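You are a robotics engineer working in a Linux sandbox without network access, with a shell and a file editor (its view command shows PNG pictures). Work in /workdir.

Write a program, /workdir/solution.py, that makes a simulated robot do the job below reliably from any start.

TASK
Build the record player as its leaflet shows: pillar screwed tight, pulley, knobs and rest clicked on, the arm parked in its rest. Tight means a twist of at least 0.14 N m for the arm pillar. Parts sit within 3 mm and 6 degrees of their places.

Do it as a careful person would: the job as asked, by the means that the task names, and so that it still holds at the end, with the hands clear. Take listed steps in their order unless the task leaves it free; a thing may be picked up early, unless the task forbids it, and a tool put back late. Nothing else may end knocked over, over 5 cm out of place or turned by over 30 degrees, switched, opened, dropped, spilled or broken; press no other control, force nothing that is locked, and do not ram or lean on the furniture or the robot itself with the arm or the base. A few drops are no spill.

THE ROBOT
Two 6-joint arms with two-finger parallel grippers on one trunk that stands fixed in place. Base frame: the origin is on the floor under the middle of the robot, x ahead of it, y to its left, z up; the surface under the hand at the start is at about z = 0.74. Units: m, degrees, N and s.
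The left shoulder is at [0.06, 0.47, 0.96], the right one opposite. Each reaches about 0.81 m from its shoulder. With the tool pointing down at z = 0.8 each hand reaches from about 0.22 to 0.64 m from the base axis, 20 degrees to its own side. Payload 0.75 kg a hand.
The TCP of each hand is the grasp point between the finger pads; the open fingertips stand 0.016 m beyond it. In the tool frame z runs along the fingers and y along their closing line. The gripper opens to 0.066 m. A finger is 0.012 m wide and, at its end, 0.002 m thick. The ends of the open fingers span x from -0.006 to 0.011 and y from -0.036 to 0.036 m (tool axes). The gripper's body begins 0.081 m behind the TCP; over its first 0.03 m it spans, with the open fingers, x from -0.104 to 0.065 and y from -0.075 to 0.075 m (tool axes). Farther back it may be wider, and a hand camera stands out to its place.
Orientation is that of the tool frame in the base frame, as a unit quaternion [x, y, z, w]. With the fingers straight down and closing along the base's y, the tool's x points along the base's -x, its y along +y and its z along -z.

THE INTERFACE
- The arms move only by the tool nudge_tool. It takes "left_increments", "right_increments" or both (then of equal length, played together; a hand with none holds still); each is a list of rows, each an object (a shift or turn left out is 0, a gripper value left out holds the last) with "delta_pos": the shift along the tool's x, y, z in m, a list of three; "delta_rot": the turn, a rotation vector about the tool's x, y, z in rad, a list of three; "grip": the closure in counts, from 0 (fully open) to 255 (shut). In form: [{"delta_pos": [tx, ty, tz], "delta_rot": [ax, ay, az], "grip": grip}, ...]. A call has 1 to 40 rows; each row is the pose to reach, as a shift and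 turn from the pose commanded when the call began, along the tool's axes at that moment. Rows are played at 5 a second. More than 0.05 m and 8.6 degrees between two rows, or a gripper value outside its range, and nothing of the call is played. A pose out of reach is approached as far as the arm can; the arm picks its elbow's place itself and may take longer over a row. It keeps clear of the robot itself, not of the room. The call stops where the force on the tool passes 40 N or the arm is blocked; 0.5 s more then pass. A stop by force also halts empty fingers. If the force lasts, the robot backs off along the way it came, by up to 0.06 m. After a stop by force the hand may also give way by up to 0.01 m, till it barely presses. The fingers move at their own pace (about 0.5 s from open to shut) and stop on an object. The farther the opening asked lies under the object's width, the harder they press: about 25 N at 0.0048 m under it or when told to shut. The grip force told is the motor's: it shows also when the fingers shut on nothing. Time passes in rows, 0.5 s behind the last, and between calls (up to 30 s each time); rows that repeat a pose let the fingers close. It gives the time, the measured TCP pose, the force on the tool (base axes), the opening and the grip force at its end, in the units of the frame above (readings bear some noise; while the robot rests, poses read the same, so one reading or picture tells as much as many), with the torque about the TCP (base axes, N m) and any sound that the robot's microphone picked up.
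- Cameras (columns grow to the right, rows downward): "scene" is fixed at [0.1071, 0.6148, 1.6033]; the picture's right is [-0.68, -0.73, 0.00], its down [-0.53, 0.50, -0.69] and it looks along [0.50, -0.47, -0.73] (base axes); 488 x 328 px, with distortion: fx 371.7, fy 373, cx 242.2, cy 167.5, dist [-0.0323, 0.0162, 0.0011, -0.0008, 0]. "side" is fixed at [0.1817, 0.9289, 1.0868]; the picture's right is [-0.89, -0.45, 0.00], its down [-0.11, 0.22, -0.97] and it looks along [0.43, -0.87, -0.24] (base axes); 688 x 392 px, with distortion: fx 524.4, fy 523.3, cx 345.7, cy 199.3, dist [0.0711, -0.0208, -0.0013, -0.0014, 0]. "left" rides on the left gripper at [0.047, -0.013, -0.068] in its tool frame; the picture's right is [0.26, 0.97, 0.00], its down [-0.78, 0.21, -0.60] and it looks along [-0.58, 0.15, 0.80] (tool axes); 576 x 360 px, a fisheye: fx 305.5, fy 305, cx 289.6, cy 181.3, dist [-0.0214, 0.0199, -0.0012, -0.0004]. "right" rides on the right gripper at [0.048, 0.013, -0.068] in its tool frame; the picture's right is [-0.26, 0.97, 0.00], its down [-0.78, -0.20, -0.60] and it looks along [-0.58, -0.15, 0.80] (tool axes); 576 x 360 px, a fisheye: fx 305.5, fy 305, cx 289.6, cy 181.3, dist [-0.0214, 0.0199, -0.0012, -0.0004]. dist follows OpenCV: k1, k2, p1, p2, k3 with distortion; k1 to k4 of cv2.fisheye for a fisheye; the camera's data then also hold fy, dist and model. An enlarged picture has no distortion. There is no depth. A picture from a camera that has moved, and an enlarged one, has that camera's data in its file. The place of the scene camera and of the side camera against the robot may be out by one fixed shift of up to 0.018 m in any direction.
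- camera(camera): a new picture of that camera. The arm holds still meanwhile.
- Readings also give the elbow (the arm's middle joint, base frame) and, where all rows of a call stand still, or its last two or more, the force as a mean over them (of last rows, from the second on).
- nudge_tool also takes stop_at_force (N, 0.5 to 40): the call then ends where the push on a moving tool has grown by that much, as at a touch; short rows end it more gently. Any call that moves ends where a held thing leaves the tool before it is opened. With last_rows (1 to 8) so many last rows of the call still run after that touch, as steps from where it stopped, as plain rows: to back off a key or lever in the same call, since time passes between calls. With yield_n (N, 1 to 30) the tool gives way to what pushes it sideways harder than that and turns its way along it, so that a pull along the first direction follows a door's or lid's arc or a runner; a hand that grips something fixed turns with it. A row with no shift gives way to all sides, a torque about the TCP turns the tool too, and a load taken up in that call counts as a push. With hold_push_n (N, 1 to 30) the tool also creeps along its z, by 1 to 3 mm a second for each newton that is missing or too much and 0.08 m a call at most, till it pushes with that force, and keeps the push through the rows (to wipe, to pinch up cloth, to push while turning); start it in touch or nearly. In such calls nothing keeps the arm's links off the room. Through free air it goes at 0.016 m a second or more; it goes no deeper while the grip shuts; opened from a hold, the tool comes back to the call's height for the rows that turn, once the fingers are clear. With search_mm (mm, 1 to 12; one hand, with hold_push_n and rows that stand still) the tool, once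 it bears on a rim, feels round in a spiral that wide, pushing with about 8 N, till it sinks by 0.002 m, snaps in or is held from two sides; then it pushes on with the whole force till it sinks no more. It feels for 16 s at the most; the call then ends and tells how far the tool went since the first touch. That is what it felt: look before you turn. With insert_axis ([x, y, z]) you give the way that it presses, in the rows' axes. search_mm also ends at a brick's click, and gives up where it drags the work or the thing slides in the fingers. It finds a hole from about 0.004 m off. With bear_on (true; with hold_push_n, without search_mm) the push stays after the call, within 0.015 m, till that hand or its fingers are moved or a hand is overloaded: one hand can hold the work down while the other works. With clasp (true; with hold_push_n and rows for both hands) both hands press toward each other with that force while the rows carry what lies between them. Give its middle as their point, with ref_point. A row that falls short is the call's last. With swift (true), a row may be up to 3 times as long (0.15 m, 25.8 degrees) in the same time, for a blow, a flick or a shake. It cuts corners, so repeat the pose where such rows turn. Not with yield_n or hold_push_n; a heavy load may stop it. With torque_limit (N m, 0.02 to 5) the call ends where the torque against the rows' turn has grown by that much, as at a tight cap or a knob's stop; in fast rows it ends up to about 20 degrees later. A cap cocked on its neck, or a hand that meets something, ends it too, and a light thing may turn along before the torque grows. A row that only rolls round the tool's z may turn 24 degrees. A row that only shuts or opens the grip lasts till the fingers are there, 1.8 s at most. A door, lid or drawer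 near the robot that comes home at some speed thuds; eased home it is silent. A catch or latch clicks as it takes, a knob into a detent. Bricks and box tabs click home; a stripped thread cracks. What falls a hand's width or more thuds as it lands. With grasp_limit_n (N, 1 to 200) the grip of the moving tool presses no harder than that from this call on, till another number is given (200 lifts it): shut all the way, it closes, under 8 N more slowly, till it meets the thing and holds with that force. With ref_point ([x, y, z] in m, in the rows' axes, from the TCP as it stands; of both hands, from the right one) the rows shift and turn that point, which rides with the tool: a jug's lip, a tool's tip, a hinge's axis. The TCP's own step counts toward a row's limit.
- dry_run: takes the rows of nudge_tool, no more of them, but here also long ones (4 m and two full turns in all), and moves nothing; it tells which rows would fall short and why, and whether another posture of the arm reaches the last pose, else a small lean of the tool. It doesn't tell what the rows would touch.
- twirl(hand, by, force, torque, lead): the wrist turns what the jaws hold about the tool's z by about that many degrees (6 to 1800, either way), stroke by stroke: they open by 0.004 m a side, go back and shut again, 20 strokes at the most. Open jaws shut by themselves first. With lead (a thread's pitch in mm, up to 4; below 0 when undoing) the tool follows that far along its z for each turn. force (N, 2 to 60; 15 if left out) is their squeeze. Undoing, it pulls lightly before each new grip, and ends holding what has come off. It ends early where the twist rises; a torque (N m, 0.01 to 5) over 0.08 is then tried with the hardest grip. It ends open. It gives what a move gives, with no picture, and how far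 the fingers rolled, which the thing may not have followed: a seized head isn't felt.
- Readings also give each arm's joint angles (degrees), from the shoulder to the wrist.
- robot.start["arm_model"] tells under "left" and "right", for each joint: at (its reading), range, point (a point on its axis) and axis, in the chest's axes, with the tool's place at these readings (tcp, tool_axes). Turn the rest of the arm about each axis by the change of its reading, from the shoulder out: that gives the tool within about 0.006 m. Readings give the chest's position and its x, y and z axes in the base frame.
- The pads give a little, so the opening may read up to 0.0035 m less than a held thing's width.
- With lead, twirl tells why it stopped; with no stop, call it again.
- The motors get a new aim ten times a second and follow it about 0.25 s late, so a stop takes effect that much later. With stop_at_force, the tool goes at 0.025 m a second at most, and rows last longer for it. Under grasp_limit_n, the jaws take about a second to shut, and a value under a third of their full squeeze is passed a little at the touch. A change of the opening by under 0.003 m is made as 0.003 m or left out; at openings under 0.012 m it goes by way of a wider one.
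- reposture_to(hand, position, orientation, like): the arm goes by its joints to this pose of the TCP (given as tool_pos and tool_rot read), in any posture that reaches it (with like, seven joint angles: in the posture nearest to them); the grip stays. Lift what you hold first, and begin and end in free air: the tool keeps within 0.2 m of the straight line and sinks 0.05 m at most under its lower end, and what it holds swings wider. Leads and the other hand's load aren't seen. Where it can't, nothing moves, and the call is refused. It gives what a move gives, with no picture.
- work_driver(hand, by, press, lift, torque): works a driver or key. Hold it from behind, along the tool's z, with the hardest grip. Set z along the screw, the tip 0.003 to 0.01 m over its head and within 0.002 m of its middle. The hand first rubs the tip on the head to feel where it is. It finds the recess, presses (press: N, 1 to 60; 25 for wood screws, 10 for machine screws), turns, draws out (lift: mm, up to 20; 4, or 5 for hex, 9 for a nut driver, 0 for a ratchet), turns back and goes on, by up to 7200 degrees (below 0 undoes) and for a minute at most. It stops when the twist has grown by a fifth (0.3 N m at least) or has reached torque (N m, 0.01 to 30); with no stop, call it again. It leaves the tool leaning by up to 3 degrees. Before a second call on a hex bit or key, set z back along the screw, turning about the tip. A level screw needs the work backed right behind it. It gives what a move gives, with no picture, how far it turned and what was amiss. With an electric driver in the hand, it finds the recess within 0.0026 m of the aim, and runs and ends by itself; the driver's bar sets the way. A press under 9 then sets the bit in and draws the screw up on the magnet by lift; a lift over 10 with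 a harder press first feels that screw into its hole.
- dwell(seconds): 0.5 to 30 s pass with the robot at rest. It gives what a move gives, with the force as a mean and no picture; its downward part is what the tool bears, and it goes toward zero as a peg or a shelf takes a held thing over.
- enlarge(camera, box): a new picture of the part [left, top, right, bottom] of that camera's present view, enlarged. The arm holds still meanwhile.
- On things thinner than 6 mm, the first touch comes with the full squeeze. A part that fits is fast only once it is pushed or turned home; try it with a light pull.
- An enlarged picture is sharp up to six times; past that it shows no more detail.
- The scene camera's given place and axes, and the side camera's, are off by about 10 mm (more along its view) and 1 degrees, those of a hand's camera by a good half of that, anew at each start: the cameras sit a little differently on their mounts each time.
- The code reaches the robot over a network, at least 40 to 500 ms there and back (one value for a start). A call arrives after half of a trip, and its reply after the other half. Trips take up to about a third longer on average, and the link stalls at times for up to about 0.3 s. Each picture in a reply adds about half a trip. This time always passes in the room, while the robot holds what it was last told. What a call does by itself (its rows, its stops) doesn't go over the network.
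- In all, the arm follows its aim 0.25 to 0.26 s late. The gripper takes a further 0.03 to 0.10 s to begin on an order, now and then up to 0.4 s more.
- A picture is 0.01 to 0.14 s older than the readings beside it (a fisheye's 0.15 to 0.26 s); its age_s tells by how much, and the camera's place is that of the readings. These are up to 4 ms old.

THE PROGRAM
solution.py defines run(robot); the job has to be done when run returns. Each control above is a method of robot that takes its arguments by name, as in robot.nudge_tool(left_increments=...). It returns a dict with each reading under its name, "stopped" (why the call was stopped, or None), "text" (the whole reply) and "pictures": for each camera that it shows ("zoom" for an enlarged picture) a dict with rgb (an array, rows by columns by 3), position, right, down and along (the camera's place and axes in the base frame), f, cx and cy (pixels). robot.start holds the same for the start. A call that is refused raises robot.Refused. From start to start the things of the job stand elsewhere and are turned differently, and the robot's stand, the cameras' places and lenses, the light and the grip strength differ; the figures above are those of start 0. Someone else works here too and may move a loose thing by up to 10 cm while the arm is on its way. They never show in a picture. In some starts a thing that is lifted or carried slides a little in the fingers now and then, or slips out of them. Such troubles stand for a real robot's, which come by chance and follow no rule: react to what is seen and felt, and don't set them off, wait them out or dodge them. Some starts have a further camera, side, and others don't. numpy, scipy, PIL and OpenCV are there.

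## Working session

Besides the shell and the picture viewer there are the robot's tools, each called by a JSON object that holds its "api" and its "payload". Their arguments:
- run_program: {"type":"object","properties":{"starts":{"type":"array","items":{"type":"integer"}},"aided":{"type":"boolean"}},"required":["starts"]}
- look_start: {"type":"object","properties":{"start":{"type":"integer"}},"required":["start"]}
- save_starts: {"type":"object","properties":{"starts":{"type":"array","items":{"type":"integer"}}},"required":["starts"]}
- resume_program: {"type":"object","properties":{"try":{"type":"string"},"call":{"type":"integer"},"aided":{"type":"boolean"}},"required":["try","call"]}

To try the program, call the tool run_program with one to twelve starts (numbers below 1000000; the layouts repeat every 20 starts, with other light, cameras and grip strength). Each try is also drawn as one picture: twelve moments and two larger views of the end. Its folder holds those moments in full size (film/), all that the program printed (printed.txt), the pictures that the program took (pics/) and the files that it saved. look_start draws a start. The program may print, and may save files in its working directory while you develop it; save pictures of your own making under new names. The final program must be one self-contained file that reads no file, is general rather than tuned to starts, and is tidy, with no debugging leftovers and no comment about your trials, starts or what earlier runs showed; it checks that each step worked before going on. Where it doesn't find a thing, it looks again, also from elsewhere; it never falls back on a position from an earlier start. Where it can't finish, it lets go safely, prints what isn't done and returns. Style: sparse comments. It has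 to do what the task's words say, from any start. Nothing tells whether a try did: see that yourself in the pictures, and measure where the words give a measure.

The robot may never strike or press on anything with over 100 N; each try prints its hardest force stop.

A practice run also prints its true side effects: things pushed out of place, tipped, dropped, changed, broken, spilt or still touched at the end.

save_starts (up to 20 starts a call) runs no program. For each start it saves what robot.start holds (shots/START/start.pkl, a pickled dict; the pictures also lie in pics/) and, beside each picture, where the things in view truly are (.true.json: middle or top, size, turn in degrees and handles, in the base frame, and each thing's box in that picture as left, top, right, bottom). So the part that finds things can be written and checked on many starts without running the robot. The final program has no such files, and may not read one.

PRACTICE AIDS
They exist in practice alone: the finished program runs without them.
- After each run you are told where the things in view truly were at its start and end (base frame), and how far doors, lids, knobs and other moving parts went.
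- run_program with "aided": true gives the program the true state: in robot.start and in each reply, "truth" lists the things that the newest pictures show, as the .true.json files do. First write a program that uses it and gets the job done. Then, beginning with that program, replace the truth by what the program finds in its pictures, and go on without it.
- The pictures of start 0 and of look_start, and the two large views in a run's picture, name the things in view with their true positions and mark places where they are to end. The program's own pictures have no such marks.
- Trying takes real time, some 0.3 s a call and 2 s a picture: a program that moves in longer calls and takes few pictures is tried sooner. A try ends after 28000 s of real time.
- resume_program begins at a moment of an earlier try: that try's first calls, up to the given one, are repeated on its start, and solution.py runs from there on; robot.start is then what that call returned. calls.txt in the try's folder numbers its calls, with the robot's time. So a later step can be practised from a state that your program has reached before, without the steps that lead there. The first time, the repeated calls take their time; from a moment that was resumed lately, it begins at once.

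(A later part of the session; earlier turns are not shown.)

```bash
cd /workdir; cat src/i_eyes.py src/j_hands.py src/m_job.py
```

```text
class Eyes(Bench):
    """Moving the hands about, and finding things with their cameras."""

    def __init__(self, robot):
        readings = dict(robot.start)
        super().__init__([Arm(robot, side, readings) for side in ("left", "right")])
        self.robot, self.active = robot, None

    def nearest_arm(self, point):
        return min(self.arms, key=lambda arm: norm(arm.shoulder - point))

    def park(self, arm):
        self.go(arm, frame(turn(EZ, -20 * arm.sign) @ DOWN, (0.33, 0.42 * arm.sign, 1.0)))
        self.active = None

    def go(self, arm, pose, opening=None):
        """Travel to a pose over everything on the table, once the other arm is out of the way."""
        if self.active not in (None, arm):
            self.park(self.active)
        self.active = arm
        for _ in range(3):
            ensure(arm.follow(route(arm, pose, arm.cloud(), self.relief(arm.load), 0.865 if arm.load is None else 0.805), grip=opening))
            L('     feed go',dpose(pose,arm.pose),arm.sag) #dbg
            if max(np.divide(apart(arm.pose, pose), (0.02, 4))) < 1:
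                return arm.tare()
            L('  resync',dpose(pose,arm.pose)) #dbg
            arm.command, arm.slack = arm.read(), np.zeros(6)
        raise Trouble("the arm does not get where it is sent")

    def overlook(self, arm, point, distance, yaw=0, tilt=15):
        """The tool pose nearest a wanted yaw and tilt from which a point shows at some distance, or None."""
        poses, tilts, yaws = viewpoints(arm, point, distance)
        cost = 3 * arm.strain(poses) + ((yaws - yaw) / 30) ** 2 + ((tilts - tilt) / 20) ** 2
        cost[self.relief(arm.load).clearance(poses, arm.cloud(), 0.03) < 0.04] = np.inf
        return poses[cost.argmin()] if np.isfinite(cost.min()) else None

    def wide_view(self, arm, pose):
        self.go(arm, pose, None if arm.load else FULL_OPENING)
        view = arm.view(WIDE)
        if arm.green is None:
            arm.green = board_green([view])
            arm.seat_error = fit_fingers(arm, [view])[0]
            arm.place(view)
        return view

    def find_plinth(self, arm, degrees=90):
        """Look for the plinth as a whole, where it was and then elsewhere; gives the picture that shows it."""
        shape = self.built()
        for shift, yaw in itertools.product(((0, 0), (0, 0.15), (0, -0.15), (-0.12, 0), (0.12, 0)), (0, 60 * arm.sign)):
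            guess = shifted(self.plinth, (*shift, 0))
            pose = self.overlook(arm, guess[:3, 3], 0.33, yaw)
            if pose is not None:
                view = self.wide_view(arm, pose)
                pose, met = fit_plinth(view, shape, guess, 0.15, degrees)
                L('find plinth met %.2f'%met,dpose(self.plinth,pose),show(view,[(shape,pose)],'find')) #dbg
                if met > 0.55:
                    self.place_plinth(pose)
                    return view
        raise Trouble("the plinth is not to be found")

    def orient(self):
        """Find the board and the plinth, and calibrate both arms on the plinth; gives the pictures taken."""
        for arm in self.arms:
            self.park(arm)
        scene = View(self.robot.camera(camera="scene")["pictures"]["scene"])
        scene.green = board_green([scene])
        self.board = spot_board(scene)
        scene.block([(LEAFLET.solids[0], self.board, 0)])
        self.plinth = spot(scene, PLATE_SLAB, frame(None, (0.52, 0, PLATE)), 0.3, 90)
        sightings, seats, taken = [], {}, {}
        for arm in sorted(self.arms, key=lambda arm: norm(arm.shoulder - self.plinth[:3, 3])):
            views = taken[arm] = [self.find_plinth(arm)]
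            seats[arm] = arm.seat_error
            sightings.append((arm, views[0], inv(views[0].pose) @ self.plinth))
            for yaw, tilt, distance in ((-60, 30, 0.27), (-120, 10, 0.3), (60, 30, 0.27), (120, 10, 0.3), (0, 0, 0.26)):
                self.plinth = solve_offsets(sightings, self.plinth, seats)
                pose = self.overlook(arm, self.plinth[:3, 3], distance, yaw, tilt)
                if pose is not None:
                    views.append(self.wide_view(arm, pose))
                    pose, met = fit_plinth(views[-1], PLINTH, self.plinth, 0.06, 5)
                    L(arm.side,len(views),'met %.2f'%met,dpose(self.plinth,pose)) #dbg
                    if met > 0.58:
                        sightings.append((arm, views[-1], inv(views[-1].pose) @ pose))
            arm.green, seats[arm] = board_green(views), fit_fingers(arm, views)[0]
            self.plinth = solve_offsets(sightings, self.plinth, seats)
        views = [arm.place(view) for arm in taken for view in taken[arm]]
        self.board = fit_board(views, self.board, self.plinth)
        L('plinth',dpose(np.eye(4),self.plinth),'board',dpose(np.eye(4),self.board),[a.offsets.round(1) for a in self.arms]) #dbg
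        return views

    def screen(self, view, without=None):
        """Let the known things in a picture hide what lies behind them."""
        reach = np.arange(0.03, 0.7, 0.01)
        axis, spread = view.pose[:3, 3] + np.outer(reach, view.pose[:3, 2]), norm(view.centre / view.focal)
        known = {id(solid) + pose.sum() for solid, pose, _ in view.blockers}
        view.block([(solid, pose, -0.8 * MM) for shape, pose in self.placed(without)[1:] for solid in shape.solids if solid.paint != "green"
                    and id(solid) + pose.sum() not in known and (solid.gap(apply(inv(pose), axis)) < reach * spread + 0.005).any()])
        return view

    def survey(self, views=(), near=None):
        """Look over the table, from new places each time, until no part is missing."""
        relief, views = self.relief(), list(views)
        cells = (0.52, 0, 0) + grid(0.72, 0.02)
        cells[:, 2] = relief.under(cells)
        cells = cells[(np.abs(cells[:, 0] - 0.52) < 0.31) & (cells[:, 2] < PLATE + 0.01)] + 0.004 * EZ
        worth = np.exp(-(self.off_board(cells) / 0.09) ** 2) if near is None else np.exp(-(norm(cells - near, axis=1) / 0.13) ** 2)
        options, seen = [], []
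        for x, y, yaw in itertools.product((0.3, 0.42, 0.54, 0.66), np.arange(-0.55, 0.6, 0.1), (-45, 0, 45)):
            arm = self.nearest_arm((x, y, 0))
            poses, tilts, _ = viewpoints(arm, np.array((x, y, BOARD_TOP)), 0.34, yaws=(yaw,))
            cost = arm.strain(poses) + ((tilts - 15) / 25) ** 2 + np.where(relief.clearance(poses, OPEN_HAND, 0.03) > 0.04, 0, np.inf)
            if np.isfinite(cost.min()):
                options.append((arm, poses[cost.argmin()]))
                seen.append(self.coverage(*options[-1], cells, relief))
        for view in views:
            worth *= 1 - 0.5 * self.coverage(view.arm, view.tool, cells, relief)
        worth += 0.004
        for count in (8, 5, 5) if near is None else (2, 3, 6, 6):
            batch = []
            for _ in range(count):
                k = (np.array(seen) @ worth).argmax()
                batch.append(options.pop(k))
                worth *= 1 - 0.7 * seen.pop(k)
            side = (self.active or self.arms[0]).sign
            views += [self.wide_view(*option) for option in sorted(batch, key=lambda o: (o[0].sign != side, o[1][1, 3] * -o[0].sign))]
            if not self.things:
                self.board = fit_board(views, self.board, self.plinth)
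            self.recognise(views)
            if not self.missing():
                return

    @staticmethod
    def coverage(arm, tool, cells, relief):
        """How well each place on the ground shows from a tool pose."""
        eye, seen = (tool @ arm.mount)[:3, 3], arm.sees(apply(inv(tool), cells))
        seen[seen] = ~relief.hides(cells[seen], eye)
        return seen * np.clip((unit(eye - cells)[:, 2] - 0.45) / 0.35, 0, 1)

    def patches(self, view, paint, relief):
        """The patches of a paint that lie on the ground in a picture, as (how well it shows, place, picture)."""
        maps = view.paints()
        count, labels, stats, centres = cv2.connectedComponentsWithStats(cv2.morphologyEx(np.uint8(maps[paint] > 127), cv2.MORPH_OPEN, np.ones((3, 3))))
        ground, found = maps["green"] // 2 + maps["wood"] // 2 + maps["cream"] // 2, []
        for (x, y, w, h, pixels), centre in zip(stats[1:], centres[1:]):
            eye, ray = view.pose[:3, 3], view.ray(centre)
            place = relief.meets(eye, ray, 0.009)
            pixel, box = norm(place - eye) / view.focal[0], np.s_[max(0, y - 8):y + h + 8, max(0, x - 8):x + w + 8]
            area, around = pixels * pixel ** 2, 2 * ground[box].sum() / max(1, maps["open"][box].sum() - 255 * pixels)
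            if ray[2] < -0.5 and abs(place[0] - 0.52) < 0.33 and abs(place[1]) < 0.75 and place[2] < PLATE + 0.03 and around > 0.3:
                if 3e-3 < area < 0.03 if paint == "brown" else 4e-5 < area < 3e-3:
                    found.append((area / pixel * -ray[2], place, view))
        return found

    def doubt(self, part, pose):
        """What speaks against a find: lying far off the board, or where the part was sought in vain."""
        place = apply(pose, part.middle)
        return 0.8 * self.off_board(place) + 0.06 * sum(ghost.part is part and norm(ghost.middle - place) < 0.035 for ghost in self.ghosts)

    def off_board(self, places):
        return norm(np.maximum(np.abs(apply(inv(self.board), places)[..., :2]) - (0.45, 0.19), 0), axis=-1)

    def recognise(self, views):
        """Add the missing parts that show in these pictures."""
        for paint in ("brown", "red", "brass", "black", "pale"):
            parts, fits = [part for part in self.missing() if part.paint == paint], []
            if not parts:
                continue
            relief, reach = self.relief(), max(0.016, 0.7 * max(part.radius for part in parts))
            patches = sorted((patch for view in views for patch in self.patches(self.screen(view), paint, relief)), key=lambda patch: -patch[0])
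            for _ in range(len(parts) + 6):
                if patches:
                    place = patches[0][1]
                    best = list(dict.fromkeys(view for _, other, view in patches if norm((other - place)[:2]) < reach))[:2]
                    patches = [patch for patch in patches if norm((patch[1] - place)[:2]) >= reach]
                    fits += [(part, *identify(best, part, place, reach, 3), best) for part in parts]
            L(paint,[(p.name[-4:],round(s,2),len(b)) for p,_,s,b in sorted(fits,key=lambda f:-f[2]) if s>0.4]) #dbg
            for part, pose, score, best in sorted(fits, key=lambda fit: self.doubt(*fit[:2]) - fit[2]):
                thing = Thing(part, frame(turn(EY, 45)))
                thing.put(pose)
                if min(score - 0.04, score - self.doubt(part, pose)) > 0.54 and part in self.missing() and all(norm(t.middle - thing.middle) > 0.012 for t in self.things):
                    self.things.append(thing)
                    L(' found',part.name,mm(thing.middle),'tilt %.0f'%angle(thing.pose[:3,2],EZ),'%.2f'%score,show(best[0],[(part.shape,pose)],part.name)) #dbg

    def standpoints(self, arm, thing):
        """Two poses that show a thing closely from well apart."""
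        relief, point = self.relief(thing), thing.middle
        poses, _, yaw = (np.concatenate(x) for x in zip(*[viewpoints(arm, point, d + 1.3 * thing.part.radius) for d in (0.125, 0.2)]))
        eyes = (poses @ arm.mount)[:, :3, 3]
        rays = unit(eyes - point)
        cost = arm.strain(poses) + 20 * (rays[:, 2] - 0.85) ** 2 + (yaw / 150) ** 2 + 3 * relief.hides(point, eyes) + 25 * norm(eyes - point, axis=1)
        cost[relief.clearance(poses, OPEN_HAND, 0.02) < 0.022] = np.inf
        pairs = cost[:, None] + cost + 12 * np.maximum(0, rays @ rays.T - 0.72) + ((yaw[:, None] - yaw) / 200) ** 2
        if not np.isfinite(pairs.min()):
            raise Trouble(f"the {thing.part.name} is out of reach")
        return sorted(poses[list(np.unravel_index(pairs.argmin(), pairs.shape))], key=lambda pose: apart(pose, arm.pose)[1])

    def locate(self, arm, thing, wide=None):
        """Measure a thing's pose from two sides."""
        part, views = thing.part, []
        for pose in self.standpoints(arm, thing):
            self.go(arm, pose, FULL_OPENING)
            views.append(self.screen(arm.zoom(thing.middle, part.radius + 0.02), thing))
            if wide is not None:
                wide.append(arm.view(WIDE))
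        fits = [identify(views, part, np.r_[thing.middle[:2], lowest(thing.pose, part.cloud)], 0.02),
                likeness(views, part, track(views, part.shape, thing.pose, part.middle, 0.01, 8)[0])]
        pose, score = polish(views, part, *max(fits, key=lambda fit: fit[1]))
        L('locate',part.name,'%.2f'%score,dpose(thing.pose,pose),[show(v,[(part.shape,pose)],part.name) for v in views]) #dbg
        if score < (0.52 if norm(apply(pose, part.middle) - thing.middle) < 6 * MM and part.turned(pose, thing.pose) < 15 else 0.63):
            raise Lost(thing)
        thing.put(pose)
class Hands(Eyes):
    """Taking things and putting them down."""

    def seize(self, move, shape, pose, middle, radius, relief, sunk=0.0):
        """Come up to something, look once more, and shut the fingers on it. Gives its pose."""
        arm, wide = move.arm, min(FULL_OPENING, move.opening + 0.022)
        mapped = shifted(pose @ move.approach, sunk * EZ)
        backs = np.array([frame(None, -d * EZ) for d in np.arange(0.032, 0.09, 0.01)])
        clear = relief.clearance(mapped @ backs, np.vstack([finger_cloud(wide), body_cloud(wide)]), 8 * MM) > 0.012
        self.go(arm, pose @ move.approach @ backs[clear.argmax()], wide)
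        view = arm.zoom(apply(pose, middle), radius + 0.008)
        found, met = track([view], shape, pose, middle, 0.006, 2)
        L('pregrasp met %.2f'%met,dpose(pose,found),show(view,[(shape,found)],'pre')) #dbg
        if met < 0.5:
            raise Trouble("what the hand was to take is not there")
        tool, roomy = found @ move.approach, np.isfinite(relief.crowding(mapped, move.opening + 2 * GAP))
        arm.grip(min(FULL_OPENING, move.opening + (2.2 if roomy else 0.4) * GAP) if move.width else 0)
        arrived = arm.feed(tool, tool[:3, 2], slow=4 * MM, stride=2.5 * MM)
        L('at grasp',arrived,dpose(tool,arm.pose)) #dbg
        if not arrived and arm.miss(tool) @ tool[:3, 2] > 3.5 * MM:
            raise Trouble("the fingers are blocked")
        self.clench(arm, move.width)
        return found

    @staticmethod
    def clench(arm, width):
        arm.grip(0)
        if abs(arm.grip(0) + MM - width) > 2.5 * MM:
            raise Trouble("the grasp has missed")

    def pick(self, thing, move):
        arm, part, relief = move.arm, thing.part, self.relief(thing)
        sunk = (self.grounded(thing, relief) - thing.pose)[2, 3]
        thing.pose = self.seize(move, part.shape, thing.pose, part.middle, part.radius, relief, sunk)
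        astray = arm.miss(thing.pose @ move.approach) @ arm.pose[:3, :3] * (1, 0, 1)
        arm.load, arm.pinch, arm.held = thing, move.width, shifted(inv(move.grasp), astray)
        if not self.threaded(thing):
            ensure(arm.bear(shifted(arm.pose, 0.03 * EZ), EZ, 5 * (part is PLATTER)))
            arm.tare()
            self.gauge(arm)

    def gauge(self, arm):
        """Measure how the load sits in the fingers; it can only have slid and turned between the pads."""
        part, pads = arm.load.part, frame(None, PINCH)
        view = arm.zoom(apply(arm.pose @ arm.held, part.middle), part.radius + 0.008)
        shape, best = Shape().add(part.shape, inv(pads) @ arm.held), (None, 0)
        for doubt, degrees in ((0.003, 0), (0.009, 0), (0.009, 12), (0.009, -12), (0.009, 25), (0.009, -25)):
            guess = view.tool @ pads @ frame(turn(EY, degrees))
            shifts = grid(doubt, 0.5 * MM, guess[:3, [0, 2]].T)
            start = shifted(guess, shifts[scan(view, shape, guess, shifts, 3).argmax()])
            fit = refine([view], shape, start, (14, 10, 8, 6, 4), ((doubt / 3, 0.5 * MM, doubt / 3), (2, 4, 2)), anchor=guess)
            best = max(best, fit, key=lambda fit: fit[1])
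            if best[1] > 0.68:
                break
        L('held met %.2f'%best[1],dpose(view.tool@pads,best[0]) if best[1] else '','w',arm['width'],show(view,[(shape,best[0] if best[1] else view.tool@pads),(finger_edges(arm.pinch),view.tool)],'held')) #dbg
        if best[1] < 0.45 or not self.holds(arm):
            raise Trouble(f"the {part.name} has slipped")
        arm.held = inv(view.tool) @ best[0] @ inv(pads) @ arm.held

    @staticmethod
    def holds(arm):
        return arm["width"] > arm.pinch - 4 * MM

    def lay(self, arm, end):
        """Put the load down, by feel."""
        self.go(arm, shifted(end @ inv(arm.held), 0.022 * EZ))
        self.gauge(arm)
        self.lower(arm, end)

    def lower(self, arm, end):
        arm.feed(shifted(end @ inv(arm.held), -8 * MM * EZ), -EZ, apply(arm.held, arm.load.part.middle), slow=0.013)
        self.release(arm)

    def shed(self, arm):
        """Put the load down on a free place, lying as it lay; failing that, on what is below it."""
        thing, relief = arm.load, self.relief(arm.load)
        lay = thing.part.lying(thing.pose[:3, :3])
        ends = np.array([frame(spun[:3, :3], spot) @ lay for spot in self.spots(thing.part, relief) for spun in spins(24)] + [thing.pose])
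        tools = frame(None, 2 * MM * EZ) @ ends @ inv(arm.held)
        cost = arm.strain(tools) + relief.crowding(tools, arm.pinch + 2 * GAP) + 2 * norm(tools[:, :3, 3] - arm.pose[:3, 3], axis=1)
        try:
            self.go(arm, shifted(tools[np.r_[cost[:-1], 99].argmin()], 0.02 * EZ))
        except Trouble as trouble:
            print(trouble)
        self.lower(arm, shifted(arm.pose @ arm.held, -relief.clearance(arm.pose, arm.cloud()) * EZ))

    def release(self, arm):
        """Ease off, open and draw back."""
        arm.relax()
        relief, width = self.relief(arm.load), float(arm["width"]) + MM
        if arm.load is not None:
            arm.load.pose, arm.load = arm.pose @ arm.held, None
        roomy = np.isfinite(relief.crowding(shifted(arm.pose, 3 * MM * EZ), width + 4 * GAP))
        if width > 3 * MM:
            arm.grip(min(FULL_OPENING, width + (4.2 if roomy else 2.4) * GAP))
        back = -arm.pose[:3, 2]
        arm.bear(shifted(arm.pose, 0.035 * back), back, 0)

    def take(self, thing, plan):
        """Measure a thing and pick it up for the move that plan() then gives."""
        arm = self.nearest_arm(thing.middle)
        self.locate(arm, thing)
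        move = plan()
        if move.arm is not arm:
            self.locate(move.arm, thing)
            move = plan()
        self.pick(thing, move)
        return move
class Builder(Hauler):
    """The job as a whole."""

    def spare(self, part, seat):
        """The loose part of a kind that lies nearest a seat; one that shows nowhere on the table is sought at that seat."""
        place = self.host(part) @ seat
        if part in self.missing():
            self.survey()
        spares = [thing for thing in self.loose() if thing.part is part]
        if not spares:
            spares = [Thing(part, place)]
            self.things += spares
            self.locate(self.nearest_arm(place[:3, 3]), spares[0])
        return min(spares, key=lambda thing: norm(thing.middle - place[:3, 3]))

    def let_go(self):
        """Get both hands empty and off the work."""
        for arm in self.arms:
            arm.command, arm.slack = arm.read(), np.zeros(6)
            if arm.load is not None and self.holds(arm):
                self.shed(arm)
            if arm.load is not None or arm["gripper_force"] > 3:
                self.release(arm)

    def recover(self, trouble, thorough):
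        """Find out how things stand after a mishap."""
        if isinstance(trouble, Lost):
            self.things.remove(trouble.thing)
            self.ghosts.append(trouble.thing)
        self.let_go()
        self.find_plinth(self.active or self.nearest_arm(self.plinth[:3, 3]), 25)
        if thorough:
            self.things = [thing for thing in self.things if thing.seat is not None or self.threaded(thing)]
            self.survey()
        elif isinstance(trouble, Lost):
            self.survey(near=trouble.thing.middle)
        self.review((TONE_ARM,))

    def pending(self):
        return [index for index in range(len(STEPS)) if not self.done(index)]

    def review(self, parts):
        """Tell whether these parts, which only lie in their places, are still there."""
        return all(self.inspect(self.nearest_arm(thing.middle), thing, part.seats[0]) for part in parts for thing in self.fitted(part))

    def build(self):
        """Take the leaflet's steps in turn, starting a step afresh after each mishap."""
        mishaps, stuck, trouble = collections.Counter(), [], None
        while max(mishaps.values(), default=0) < 9:
            index = min(self.pending(), default=None)
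            try:
                if not self.things:
                    self.survey(self.orient())
                    checkpoint(self,'surveyed') #dbg
                elif trouble is not None:
                    self.recover(trouble, mishaps[index] in (4, 7))
                elif index is not None:
                    self.bring_near(index, stuck)
                    self.fit(self.spare(*STEPS[index]), STEPS[index][1])
                    stuck = []
                    checkpoint(self,'STEP %d %s'%(index,STEPS[index][0].name)) #dbg
                elif self.review((TONE_ARM, WEIGHT)):
                    return
                trouble = None
            except (Trouble, self.robot.Refused) as error:
                trouble = error
                stuck += [error.thing] if isinstance(error, Stuck) else []
                mishaps[index] += 1
                print(f"Trying again: {error}")
                L('!! TROUBLE',index,error,'call',self.robot.n,[l.strip() for l in traceback.format_exc().splitlines() if ', in ' in l][-1][-30:]) #dbg
                checkpoint(self,'trouble') #dbg


def run(robot):
    robot = Spy(robot) #dbg
    builder = Builder(robot)
    finish(builder)


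def finish(builder):
    builder.build()
    try:
        builder.let_go()
        if builder.active is not None:
            builder.park(builder.active)
    except (Trouble, builder.robot.Refused) as trouble:
        print(trouble)
    left = [STEPS[index][0].name for index in builder.pending()]
    print("Not fitted: " + ", ".join(left) if left else "The record player is built.")
    verdict(builder) #dbg
    L('END',left,'t',builder.robot.t,'cpu',time.process_time()) #dbg
```

```bash
cd /workdir; cat src/k_fit.py src/d_arm.py
```

```text
TIGHT, THREAD = 0.2, 7.8 * MM


class Fitter(Hands):
    """Putting parts onto the plinth."""

    def peeks(self, arm, tool, target):
        """Two poses near a tool pose from which the camera sees a target past the load."""
        relief = self.relief(arm.load)
        shifts = np.array([(x, y, z) for x, y in grid(0.15, 0.025)[:, :2] for z in (0.012, 0.03, 0.05)])
        poses = np.array([shifted(tool, shift) for shift in shifts])
        cost = arm.strain(poses) + norm(shifts, axis=1) / 0.03 + np.where(relief.clearance(poses, arm.cloud(), 0.012) > 0.014, 0, np.inf)
        seen = arm.sees(apply(inv(tool), target + 5 * MM * AXES - shifts[:, None]), arm.pinch, (25, 25, 550, 335))
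        eyes = (poses @ arm.mount)[:, :3, 3]
        rays = unit(eyes - target)
        cost += 12 * (1 - seen.mean(1)) + 6 * relief.hides(target + 4 * MM * EZ, eyes)
        pairs = cost[:, None] + cost + np.maximum(0, 22 - np.degrees(np.arccos(np.clip(rays @ rays.T, -1, 1)))) / 3
        if not np.isfinite(pairs.min()):
            raise Trouble("the place cannot be seen")
        return sorted(poses[list(np.unravel_index(pairs.argmin(), pairs.shape))], key=lambda pose: -apart(pose, tool)[0])

    def aim(self, arm, seat):
        """Measure the host from near where the hand will work, and the load once more; gives the host's pose."""
        part = arm.load.part
        host, mouth = self.host(part), seat[:3, 3] - part.way * part.depth
        target = seat[:3, 3] if part is TONE_ARM else mouth
        close, wide = [], []
        for pose in self.peeks(arm, host @ frame(seat[:3, :3], mouth) @ inv(arm.held), apply(host, target)):
            self.go(arm, pose)
            close.append(arm.zoom(apply(host, target), 0.032))
            wide.append(arm.view(WIDE))
            for view in (close[-1], wide[-1]):
                view.block([(solid, view.tool @ arm.held, 1.5 * MM) for solid in part.shape.solids])
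        self.gauge(arm)
        plain = self.refit_plinth(wide)
        host, near = self.host(part), (self.built() if part.host is None else part.host.shape).around(target, 0.03)
        pose, met = track(close, near, host, target, 0.005, 0.15 if part.host is None else 1)
        L('aim met %.2f'%met,mm(apply(pose,target)-apply(host,target)),dpose(host,pose),[show(v,[(near,pose)],'aim') for v in close]) #dbg
        if met < (0.45 if plain else 0.6):
            raise Trouble(f"the place for the {part.name} does not show")
        return pose

    def refit_plinth(self, views):
        shape = self.built()
        pose = refine(views, shape, self.plinth, (8, 6, 4, 3, 2), (0.002, 0.5))[0]
        met = np.mean([refine([view], shape, pose, (3, 2), (0.3 * MM, 0.1))[1] for view in views])
        L('plinth met %.2f'%met,dpose(self.plinth,pose),[show(v,[(shape,pose)],'plinth') for v in views[:1]]) #dbg
        if met > 0.42:
            self.place_plinth(pose)
        return met > 0.42

    def enter(self, arm, home, way, depth, lead_in):
        """Bring the load's mouth over its pin and feel it on; tell whether it went."""
        mouth, across = arm.held[:3, 3], swing(EZ, way * np.sign(way[2] + 1e-9))
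        self.go(arm, shifted(home, -way * (depth + 0.014)))
        for x, y in ((0, 0), (1, 0), (-0.5, 0.87), (-0.5, -0.87)):
            line = shifted(home, across @ (x, y, 0) * 1.3 * MM)
            arm.feed(shifted(line, -way * (depth - lead_in - MM)), way, mouth, slow=lead_in + 6 * MM)
            self.where(arm,home,way,'  fed') #dbg
            for force in (2, 4):
                left = arm.miss(line, mouth) @ way
                if left > depth - lead_in:
                    ensure(arm.bear(shifted(line, -way * (left - MM)), way, force, mouth, stir=1.2 * MM))
                    self.where(arm,home,way,'  stirred') #dbg
            miss = arm.miss(home, mouth)
            if miss @ way < depth - lead_in and norm(np.cross(miss, way)) < 3 * MM:
                return True
            ensure(arm.bear(shifted(line, -way * (depth + 0.01)), -way, 0, mouth))
        return False

    def push_home(self, arm, home, way, mouth, forces, clicks):
        """Push along the line on which a part went on, harder and harder, till it clicks or is home; tell whether it did."""
        miss = arm.miss(home, mouth)
        line, arm.heard = shifted(home, way * (miss @ way) - miss), ""
        for force in forces:
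            for _ in range(12):
                left = arm.miss(line, mouth) @ way
                stopped = arm.bear(shifted(line, -way * (left - np.clip(left, 0, 3 * MM))), way, force, mouth, stir=0.5 * MM * (force == 6 and left > 4 * MM))
                self.where(arm,home,way,'  push %d'%force,mouth) #dbg
                now = arm.miss(line, mouth) @ way
                if "snap" in arm.heard or stopped or now < -3 * MM:
                    return "snap" in arm.heard or (not clicks and now < 1.5 * MM)
                if left - now < MM:
                    break
            if force >= 6 and not clicks and now < 1.5 * MM:
                return True
        return False

    def press(self, thing, seat):
        """Press a part that sits on its pin with the shut fingertips; tell whether it clicked."""
        part, relief, way = thing.part, self.relief(thing), -self.plinth[:3, 2]
        grasps = part.spins[:, None] @ np.array([g[0] for g in pinches((0, 0, part.crown), EX, 0, 0)])
        grasps = grasps[grasps[..., 2, 2] < -0.75]
        tools = thing.pose @ grasps
        cost = np.array([arm.strain(tools) for arm in self.arms]) + 10 * (1 + grasps[:, 2, 2]) + relief.crowding(tools, 0)
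        if not np.isfinite(cost.min()):
            raise Stuck(thing)
        i, g = np.unravel_index(cost.argmin(), cost.shape)
        arm, short = self.arms[i], self.misfit(thing, seat)[0]
        thing.pose = self.seize(Move(arm, grasps[g], 0, grasps[g], 0, thing.pose, True), part.shape, thing.pose, part.middle, part.radius, relief)
        done = self.push_home(arm, shifted(thing.pose @ grasps[g], (short + 2 * MM) * way), way, TIP, (6, *range(13, 42, 4)), True)
        self.release(arm)
        return arm, done

    def where(self,a,home,way,tag,p=None): #dbg
        m=a.miss(home,a.held[:3,3] if p is None else p); L(tag,'left',mm(m@way),'side',mm(m-way*(m@way)),'ang %.1f'%apart(home,a.pose)[1],'F',a['force'],'T',a['torque'],'w',a['width'],a.heard,self.robot.n) #dbg

    def strokes(self, arm, axis, tool, relief):
        """How far the hand on the pillar can turn back, and forward, about an axis."""
        turned = axis @ np.array([frame(turn(EZ, -a)) for a in np.arange(-330, 331, 10)]) @ inv(axis) @ tool
        free = (arm.strain(turned) < 1.2) & np.isfinite(relief.crowding(frame(None, 2 * MM * EZ) @ turned, 0.022 + 3 * GAP))
        smooth = np.abs(np.diff(arm.joints(turned)[0][:, 5])) < 40
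        return 10 * np.cumprod(free[32::-1] & smooth[32::-1]).sum(), 10 * np.cumprod(free[34:] & smooth[33:]).sum()

    def screw(self, arm, axis, height):
        """Turn the pillar down its stud from a height, stroke by stroke, till the twist rises; tell whether it did."""
        relief, stops, spun = self.relief(arm.load), 0, heading((inv(axis) @ arm.pose @ arm.held)[:3, 0])

        def tool(spun, height):
            return axis @ frame(turn(EZ, spun), max(height, 0) * EZ) @ inv(arm.held)

        while height > -3 * LEAD:
            back, forward = self.strokes(arm, axis, tool(spun, height), relief)
            L('  stroke h',mm(height),back,forward,dpose(tool(spun,height),arm.pose),'T',arm['torque'],'F',arm['force'],'w',arm['width'],arm.heard,self.robot.n) #dbg
            if forward >= 30:
                fast = (height - 1.2 * MM) / LEAD * 360
                turns = np.arange(0, min(forward, fast) + 1, 8.0) if fast > 30 else np.arange(0, forward + 1, 4.0)
                path = [tool(spun - a, height - a / 360 * LEAD) for a in turns[1:]]
                stopped = arm.follow(path, -2 * axis[:3, 2], arm.held[:3, 3], torque_limit=TIGHT)
                turned = turns[-1] if not stopped else (spun + 10 - heading((inv(axis) @ arm.pose @ arm.held)[:3, 0])) % 360 - 10
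                spun, height, stops = spun - turned, height - turned / 360 * LEAD, bool(stopped) * (1 + stops * (turned < 12))
                L('   stop',stopped,'by %.1f'%turned,'h',mm(height),'T',arm['torque']) if stopped else 0 #dbg
                if stops == 2 or not self.holds(arm):
                    return self.holds(arm)
                if stopped:
                    arm.relax()
            elif back >= 30:
                arm.relax()
                arm.grip(arm.pinch + 4 * GAP)
                ensure(arm.follow([tool(spun + a, height) for a in np.linspace(0, back, back // 8 + 2)[1:]]))
                spun += back
                for _ in range(4):
                    if norm(arm.miss(tool(spun, height))) > MM:
                        ensure(arm.correct(tool(spun, height)))
                self.clench(arm, arm.pinch)
            else:
                break
        return False

    def mount(self, arm, seat):
        """Put the load into a seat on its host and let go; tell whether it was felt to go home."""
        thing, part = arm.load, arm.load.part
        if self.threaded(thing):
            way, short = self.host(part)[:3, :3] @ part.way, self.misfit(thing, seat)[0]
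            home, axis = shifted(arm.pose, short * way), frame(self.plinth[:3, :3], thing.pose[:3, 3] + short * way)
        else:
            if part is PILLAR:
                axis = self.plinth @ seat
                seat = seat @ frame(turn(EZ, self.strokes(arm, axis, shifted(axis @ inv(arm.held), 7 * MM * EZ), self.relief(thing))[0] - 10))
            for _ in range(2):
                host = self.aim(arm, seat)
                home, way, axis, short = host @ seat @ inv(arm.held), host[:3, :3] @ part.way, host @ seat, THREAD
                if self.enter(arm, home, way, part.depth, 1.5 * MM if part is PILLAR else 3 * MM):
                    break
            else:
                raise Trouble(f"the {part.name} does not go onto its place")
        checkpoint(self,'entered') #dbg
        if part is PILLAR:
            done = self.screw(arm, axis, short)
        else:
            done = self.push_home(arm, home, way, arm.held[:3, 3], (2, 4, 6, 9, 13, 17, 21, 25, 29) if part.clicks else (2, 4, 6, 9, 12, 15), part.clicks)
        self.release(arm)
        return done

    def inspect(self, arm, thing, seat, within=3 * MM):
        """Look whether a part is in its seat, and note it as fitted or loose."""
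        wide, thing.seat = [], None
        self.locate(arm, thing, wide)
        if not self.refit_plinth(wide):
            self.find_plinth(arm)
        short, beside, turned = self.misfit(thing, seat)
        L('SEAT',thing.part.name,'short',mm(short),'beside',mm(beside),'%.1f deg'%turned,mm((inv(self.host(thing.part))@thing.pose)[:3,3]-seat[:3,3])) #dbg
        if abs(short) < within and beside < 4.5 * MM and turned < 5:
            self.settle_in(thing, seat)
        return thing.seat is not None

    def carry(self, thing, seat):
        """Bring a loose part to its seat, changing the grasp on the way where need be; gives the arm and whether it went home."""
        part = thing.part
        for _ in range(5):
            move = self.take(thing, lambda: self.plan(thing, (self.host(part) @ seat)[None], self.host(part)[:3, :3] @ part.run_up))
            if move.final:
                checkpoint(self,'picked') #dbg
                return move.arm, self.mount(move.arm, inv(self.host(part)) @ move.end)
            if part is TONE_ARM and move.end[2, 3] > PLATE:
                self.mount(move.arm, inv(self.plinth) @ move.end)
            else:
                self.lay(move.arm, move.end)
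            checkpoint(self,'staged') #dbg
        raise Trouble(f"the {part.name} does not come to lie as it should")

    def fit(self, thing, seat):
        part = thing.part
        arm, done = self.press(thing, seat) if part.clicks and self.threaded(thing) else self.carry(thing, seat)
        if done and part.clicks:
            self.settle_in(thing, seat)
        elif not self.inspect(arm, thing, seat, 3 * MM if done else 2 * MM) or (not done and (part.clicks or part is PILLAR)):
            thing.seat = None
            raise Trouble(f"the {part.name} is not home")
UPPER_ARM, FOREARM, HAND, ELBOW_SET = 0.30589, 0.29993, 0.19982, 11.31
FULL_OPENING = 0.066
TIP = np.array([3.6, 0, 16]) * MM
STIFFNESS = np.array([75, 310, 300, 48, 80, 20])
WIDE = (118, 0, 458, 310)
OPEN_HAND = np.vstack([finger_cloud(FULL_OPENING), body_cloud(FULL_OPENING)])
DOWN = np.diag([-1.0, 1.0, -1.0])


def spin(axis, degrees):
    """Rotations about a base axis (1 for y, 2 for z), for any array of angles."""
    c, s = np.cos(np.radians(degrees)), np.sin(np.radians(degrees))
    i, j = (2, 0) if axis == 1 else (0, 1)
    R = np.zeros(np.shape(degrees) + (3, 3))
    R[..., axis, axis], R[..., i, i], R[..., j, j], R[..., i, j], R[..., j, i] = 1, c, c, -s, s
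    return R


def tool_pose(shoulder, q):
    q = np.asarray(q, float)
    waist = spin(2, q[..., 0])
    forearm = waist @ spin(1, q[..., 1] + q[..., 2])
    M = np.zeros(q.shape[:-1] + (4, 4))
    M[..., :3, :3] = forearm @ spin(2, q[..., 3]) @ spin(1, q[..., 4]) @ spin(2, q[..., 5])
    M[..., :3, 3] = shoulder + UPPER_ARM * (waist @ spin(1, q[..., 1] + ELBOW_SET))[..., 2] + FOREARM * forearm[..., 2] + HAND * M[..., :3, 2]
    M[..., 3, 3] = 1
    return M


def joint_angles(shoulder, M):
    """The joint angles with the elbow up and the forearm rolled least, and the wrist's distance from the shoulder."""
    w = M[..., :3, 3] - HAND * M[..., :3, 2] - shoulder
    d = norm(w, axis=-1)
    waist = np.degrees(np.arctan2(w[..., 1], w[..., 0]))
    slope = np.degrees(np.arccos(w[..., 2] / d))
    upper, fore = (slope + sign * np.degrees(np.arccos(np.clip((a * a + d * d - b * b) / (2 * a * d), -1, 1)))
                   for sign, a, b in ((-1, UPPER_ARM, FOREARM), (1, FOREARM, UPPER_ARM)))
    Q = np.swapaxes(spin(2, waist) @ spin(1, fore), -1, -2) @ M[..., :3, :3]
    s = np.where(Q[..., 0, 2] < 0, -1, 1)
    wrist = np.degrees([np.arctan2(s * Q[..., 1, 2], s * Q[..., 0, 2]), s * np.arccos(np.clip(Q[..., 2, 2], -1, 1)), np.arctan2(s * Q[..., 2, 1], -s * Q[..., 2, 0])])
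    return np.stack([waist, upper - ELBOW_SET, fore - upper + ELBOW_SET, *wrist], -1), d


def jacobian(shoulder, q, point):
    """How a point of the tool shifts and the tool turns for each radian of each joint."""
    here, there = tool_pose(shoulder, q), tool_pose(shoulder, q + np.degrees(1e-6) * np.eye(6))
    return np.array([np.r_[apply(M, point) - apply(here, point), rotvec(M[:3, :3] @ here[:3, :3].T)] for M in there]).T / 1e-6


def backlash(q):
    """How far each joint's command may stray before friction lets it follow, in degrees."""
    return np.array([0.1, 0.5 + 0.011 * np.clip(q[1], 0, 45), 0.24, 0.1, 0.15, 0.1])


def straight(A, B, stride=0.03, degrees=7.0):
    distance, turned = apart(A, B)
    n = int(max(1, np.ceil(distance / stride), np.ceil(turned / degrees)))
    r = rotvec(A[:3, :3].T @ B[:3, :3])
    return [frame(A[:3, :3] @ rot(r * i / n), A[:3, 3] + (B[:3, 3] - A[:3, 3]) * i / n) for i in range(1, n + 1)]


class Arm:
    """One arm with its camera. Poses are true ones: the joints' offsets and the camera's seat are taken out."""

    def __init__(self, robot, side, readings):
        self.robot, self.side, self.readings = robot, side, readings
        self.sign = 1 if side == "left" else -1
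        self.shoulder = np.array([0.06, 0.47 * self.sign, 0.96])
        self.lens = View(robot.start["pictures"][side])
        self.offsets = np.zeros(6)
        self.seat_error = np.zeros(6)
        self.seats = [inv(self.read()) @ self.lens.told]
        self.command, self.slack, self.sag = self.read(), np.zeros(6), np.zeros(6)
        self.heard, self.green = "", None
        self.load, self.held, self.pinch = None, None, FULL_OPENING

    def __getitem__(self, key):
        return np.array(self.readings[f"{self.side}_{key}"])

    def read(self):
        return frame(Rotation.from_quat(self["tool_rot"]).as_matrix(), self["tool_pos"])

    def angles(self, read):
        return joint_angles(self.shoulder, read)[0]

    def correction(self, read, offsets=None):
        q = self.angles(read)
        return tool_pose(self.shoulder, q + (self.offsets if offsets is None else offsets)) @ inv(tool_pose(self.shoulder, q))

    def true(self, read):
        return self.correction(read) @ read

    def as_read(self, pose):
        return self.correction(pose, -self.offsets) @ pose

    @property
    def pose(self):
        return self.true(self.read())

    @property
    def mount(self):
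        seats = np.array(self.seats)
        return step(frame(Rotation.from_matrix(seats[:, :3, :3]).mean().as_matrix(), seats[:, :3, 3].mean(0)), self.seat_error)

    def cloud(self):
        """Points on the hand and what it holds."""
        if self.load is None:
            return OPEN_HAND
        return np.vstack([finger_cloud(self.pinch), body_cloud(self.pinch), apply(self.held, self.load.part.cloud)])

    def joints(self, poses):
        q, stretch = joint_angles(self.shoulder, poses)
        return q - self.offsets, stretch

    def strain(self, poses):
        """A cost for how near its limits the arm is at these poses; infinite beyond them."""
        q, stretch = self.joints(poses)
        room = np.stack([(0.6 - stretch) / 0.025, (stretch - 0.17) / 0.05, (67 - q[..., 1]) / 8, (75 - np.abs(q[..., 3])) / 25,
                         (121 - q[..., 4]) / 10, (q[..., 4] - 12) / 12, (166 - np.abs(q[..., 5])) / 15, (100 - np.abs(q[..., 0])) / 10])
        return np.where((room > 0).all(0), ((1 - room.clip(0, 1)) ** 2).sum(0), np.inf)

    def call(self, control, **options):
        reply = getattr(self.robot, control)(**options)
        self.readings.update(reply)
        self.heard += " ".join(line for line in reply["text"].splitlines() if line.startswith("heard"))
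        return reply

    def play(self, commands, grip=None, **options):
        """Run rows to these poses as the motors read them; tell why they stopped, if they did."""
        for i in range(0, len(commands), 40):
            moves = [inv(self.command) @ M for M in commands[i:i + 40]]
            rows = [{"delta_pos": D[:3, 3].tolist(), "delta_rot": rotvec(D[:3, :3]).tolist()} for D in moves]
            if grip is not None:
                rows[0]["grip"] = int(np.clip(round(255 * (1 - grip / FULL_OPENING)), 0, 255))
            stopped = self.call("nudge_tool", **{f"{self.side}_increments": rows}, **options)["stopped"]
            path = self.angles(np.array([self.command] + commands[i:i + 40]))
            for q, change in zip(path[1:], np.diff(path, axis=0)):
                self.slack = np.clip(self.slack + change, -backlash(q), backlash(q))
            self.command = self.read() if stopped else self.command @ moves[-1]
            if stopped:
                return stopped
        return None

    def correct(self, pose, point=TIP, within=0.3 * MM):
        """One step that takes a point of the tool to where it is at a pose, allowing for the joints' friction."""
        read, goal = self.read(), self.as_read(pose)
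        scale, q = np.repeat((1 / within, 1 / 0.015), 3), self.angles(read)
        miss = scale * np.r_[apply(goal, point) - apply(read, point), rotvec(goal[:3, :3] @ read[:3, :3].T)]
        J = scale[:, None] * jacobian(self.shoulder, q, point) * np.radians(1)
        change = np.linalg.solve(J.T @ J + np.diag((0.5 + 1.5 * backlash(q)) ** 2), J.T @ miss)
        change += 0.7 * np.tanh(np.abs(change) / 0.1) ** 2 * (backlash(q) * np.sign(change) - self.slack)
        return self.play(straight(self.command, tool_pose(self.shoulder, self.angles(self.command) + change.clip(-6, 6)), 0.008, 3))

    def miss(self, pose, point=TIP):
        return apply(pose, point) - apply(self.pose, point)

    def feed(self, pose, way, point=TIP, slow=0.0, stride=2 * MM):
        """Creep up to a pose along a way, keeping to that line, in short strides over the last slow stretch; tell whether it got there."""
        pushes = []
        for _ in range(int(slow / stride) + 14):
            left = self.miss(pose, point) @ way
            if left < 0.7 * MM and pushes:
                return True
            asked = left if left < 1.4 * stride else np.clip(0.5 * (left - slow), stride, 0.015)
            if self.correct(shifted(pose, -way * (left - asked)), point):
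                return False
            pushes.append(-self["force"] @ way)
            L('     feed',mm(self.miss(pose,point)@way),'side',mm(norm(np.cross(self.miss(pose,point),way))),'F %.1f'%pushes[-1],self.robot.n) #dbg
            if left - self.miss(pose, point) @ way > 0.6 * asked and pushes[-1] < np.median(pushes) + 2:
                self.tare()
            elif pushes[-1] > max(np.median(pushes[:3]), 0) + 4:
                return False
        return False

    def tare(self):
        """Note how far the joints hang from their command in free air."""
        self.sag = (self.sag + self.angles(self.command) - self.angles(self.read()) - self.slack).clip(-3, 3) / 2

    def bearing(self, q, lead, force, point):
        """The command under which the joints, leading their friction by so much, are at q with a point of the tool bearing on something."""
        load = np.degrees(jacobian(self.shoulder, q, point)[:3].T @ force / STIFFNESS)
        return tool_pose(self.shoulder, q + self.sag + lead + load)

    def bear(self, pose, way, force, point=TIP, stir=0.0):
        """Push along a way from a pose; with stir, feel round in circles of that width meanwhile."""
        def command(d):
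            q, onward = (self.angles(self.as_read(shifted(pose, d * stir + k * (way + d)))) for k in (0, 3 * MM))
            return self.bearing(q, 0.8 * backlash(q) * np.tanh((onward - q) / 0.1), (way + 0.4 * d) * force, point)

        across = swing(EZ, way if way[2] > 0 else -way)
        commands = straight(self.command, command(np.zeros(3)), 0.005, 3)
        commands += [command(across @ (np.cos(t), np.sin(t), 0) * min(t / 9, (18 - t) / 4, 1)) for t in (range(1, 19) if stir else ())]
        return self.play(commands + commands[-1:])

    def follow(self, poses, force=(0, 0, 0), point=TIP, **options):
        """Go along a path of near poses, bearing on something with a force."""
        commands, lead, last = [self.command], self.slack, self.angles(self.read())
        for q in self.angles(np.array([self.as_read(pose) for pose in poses])):
            lead, last = np.clip(lead + 8 * (q - last), -0.8 * backlash(q), 0.8 * backlash(q)), q
            commands += straight(commands[-1], self.bearing(q, lead, force, point), 0.045, 8.4)
        return self.play(commands[1:] + commands[-1:] * 2, **options)

    def relax(self):
        return self.bear(self.pose, np.zeros(3), 0)

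    def grip(self, opening, **options):
        self.play([self.command], opening, **options)
        return float(self["width"])

    def sweep(self, A, B):
        """Poses between A and B with the joints turning evenly."""
        a, b = (self.angles(self.as_read(M)) + self.offsets for M in (A, B))
        fine = tool_pose(self.shoulder, np.linspace(a, b, 41))
        lengths = np.array([apart(M, N) for M, N in zip(fine, fine[1:])]).max(0) * 40
        return list(tool_pose(self.shoulder, np.linspace(a, b, int(max(lengths / (0.028, 6.8))) + 2)))

    def view(self, box=None):
        if box is None:
            picture = self.robot.camera(camera=self.side)["pictures"][self.side]
        else:
            picture = self.robot.enlarge(camera=self.side, box=[int(round(b)) for b in box])["pictures"]["zoom"]
        view = View(picture)
        view.arm, view.read, view.width = self, self.read(), float(self["width"])
        self.seats.append(inv(view.read) @ view.told)
        return self.place(view)

    def place(self, view):
        """Give a picture of this hand its true pose, and the fingers as things in the way."""
        view.pose = step(self.correction(view.read) @ view.told, self.seat_error)
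        view.tool = view.pose @ inv(self.mount)
        view.blockers, view.green, view._paints = [], self.green, None
        view.block([(solid, view.tool, 0.5 * MM) for solid in finger_solids(view.width if self.load is None else self.pinch)])
        return view

    def sees(self, points, opening=FULL_OPENING, box=WIDE):
        """Which of these points, in the tool's frame, show past the fingers and the load."""
        uv, eye = self.lens.pixel(apply(inv(self.mount), points)), self.mount[:3, 3]
        seen = ((uv > box[:2]) & (uv < box[2:])).all(-1)
        solids = [(s, np.eye(4)) for s in finger_solids(opening)] + ([(s, self.held) for s in self.load.part.shape.solids] if self.load else [])
        for solid, place in solids:
            seen[seen] = ~solid.hides(apply(inv(place), eye), apply(inv(place), points[seen]), 1.5 * MM)
        return seen

    def zoom(self, point, radius):
        """An enlarged picture of what lies within a radius of a point."""
        X = apply(inv(self.pose @ self.mount), point)
        size = np.array(self.lens.rgb.shape[1::-1])
        half = np.clip(self.lens.focal[0] * np.arctan2(radius, norm(X)), size[0] / 12, size[1] / 2 - 1)
        middle = np.clip(self.lens.pixel(X), half, size - half)
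        return self.view([*(middle - half), *(middle + half)])
```

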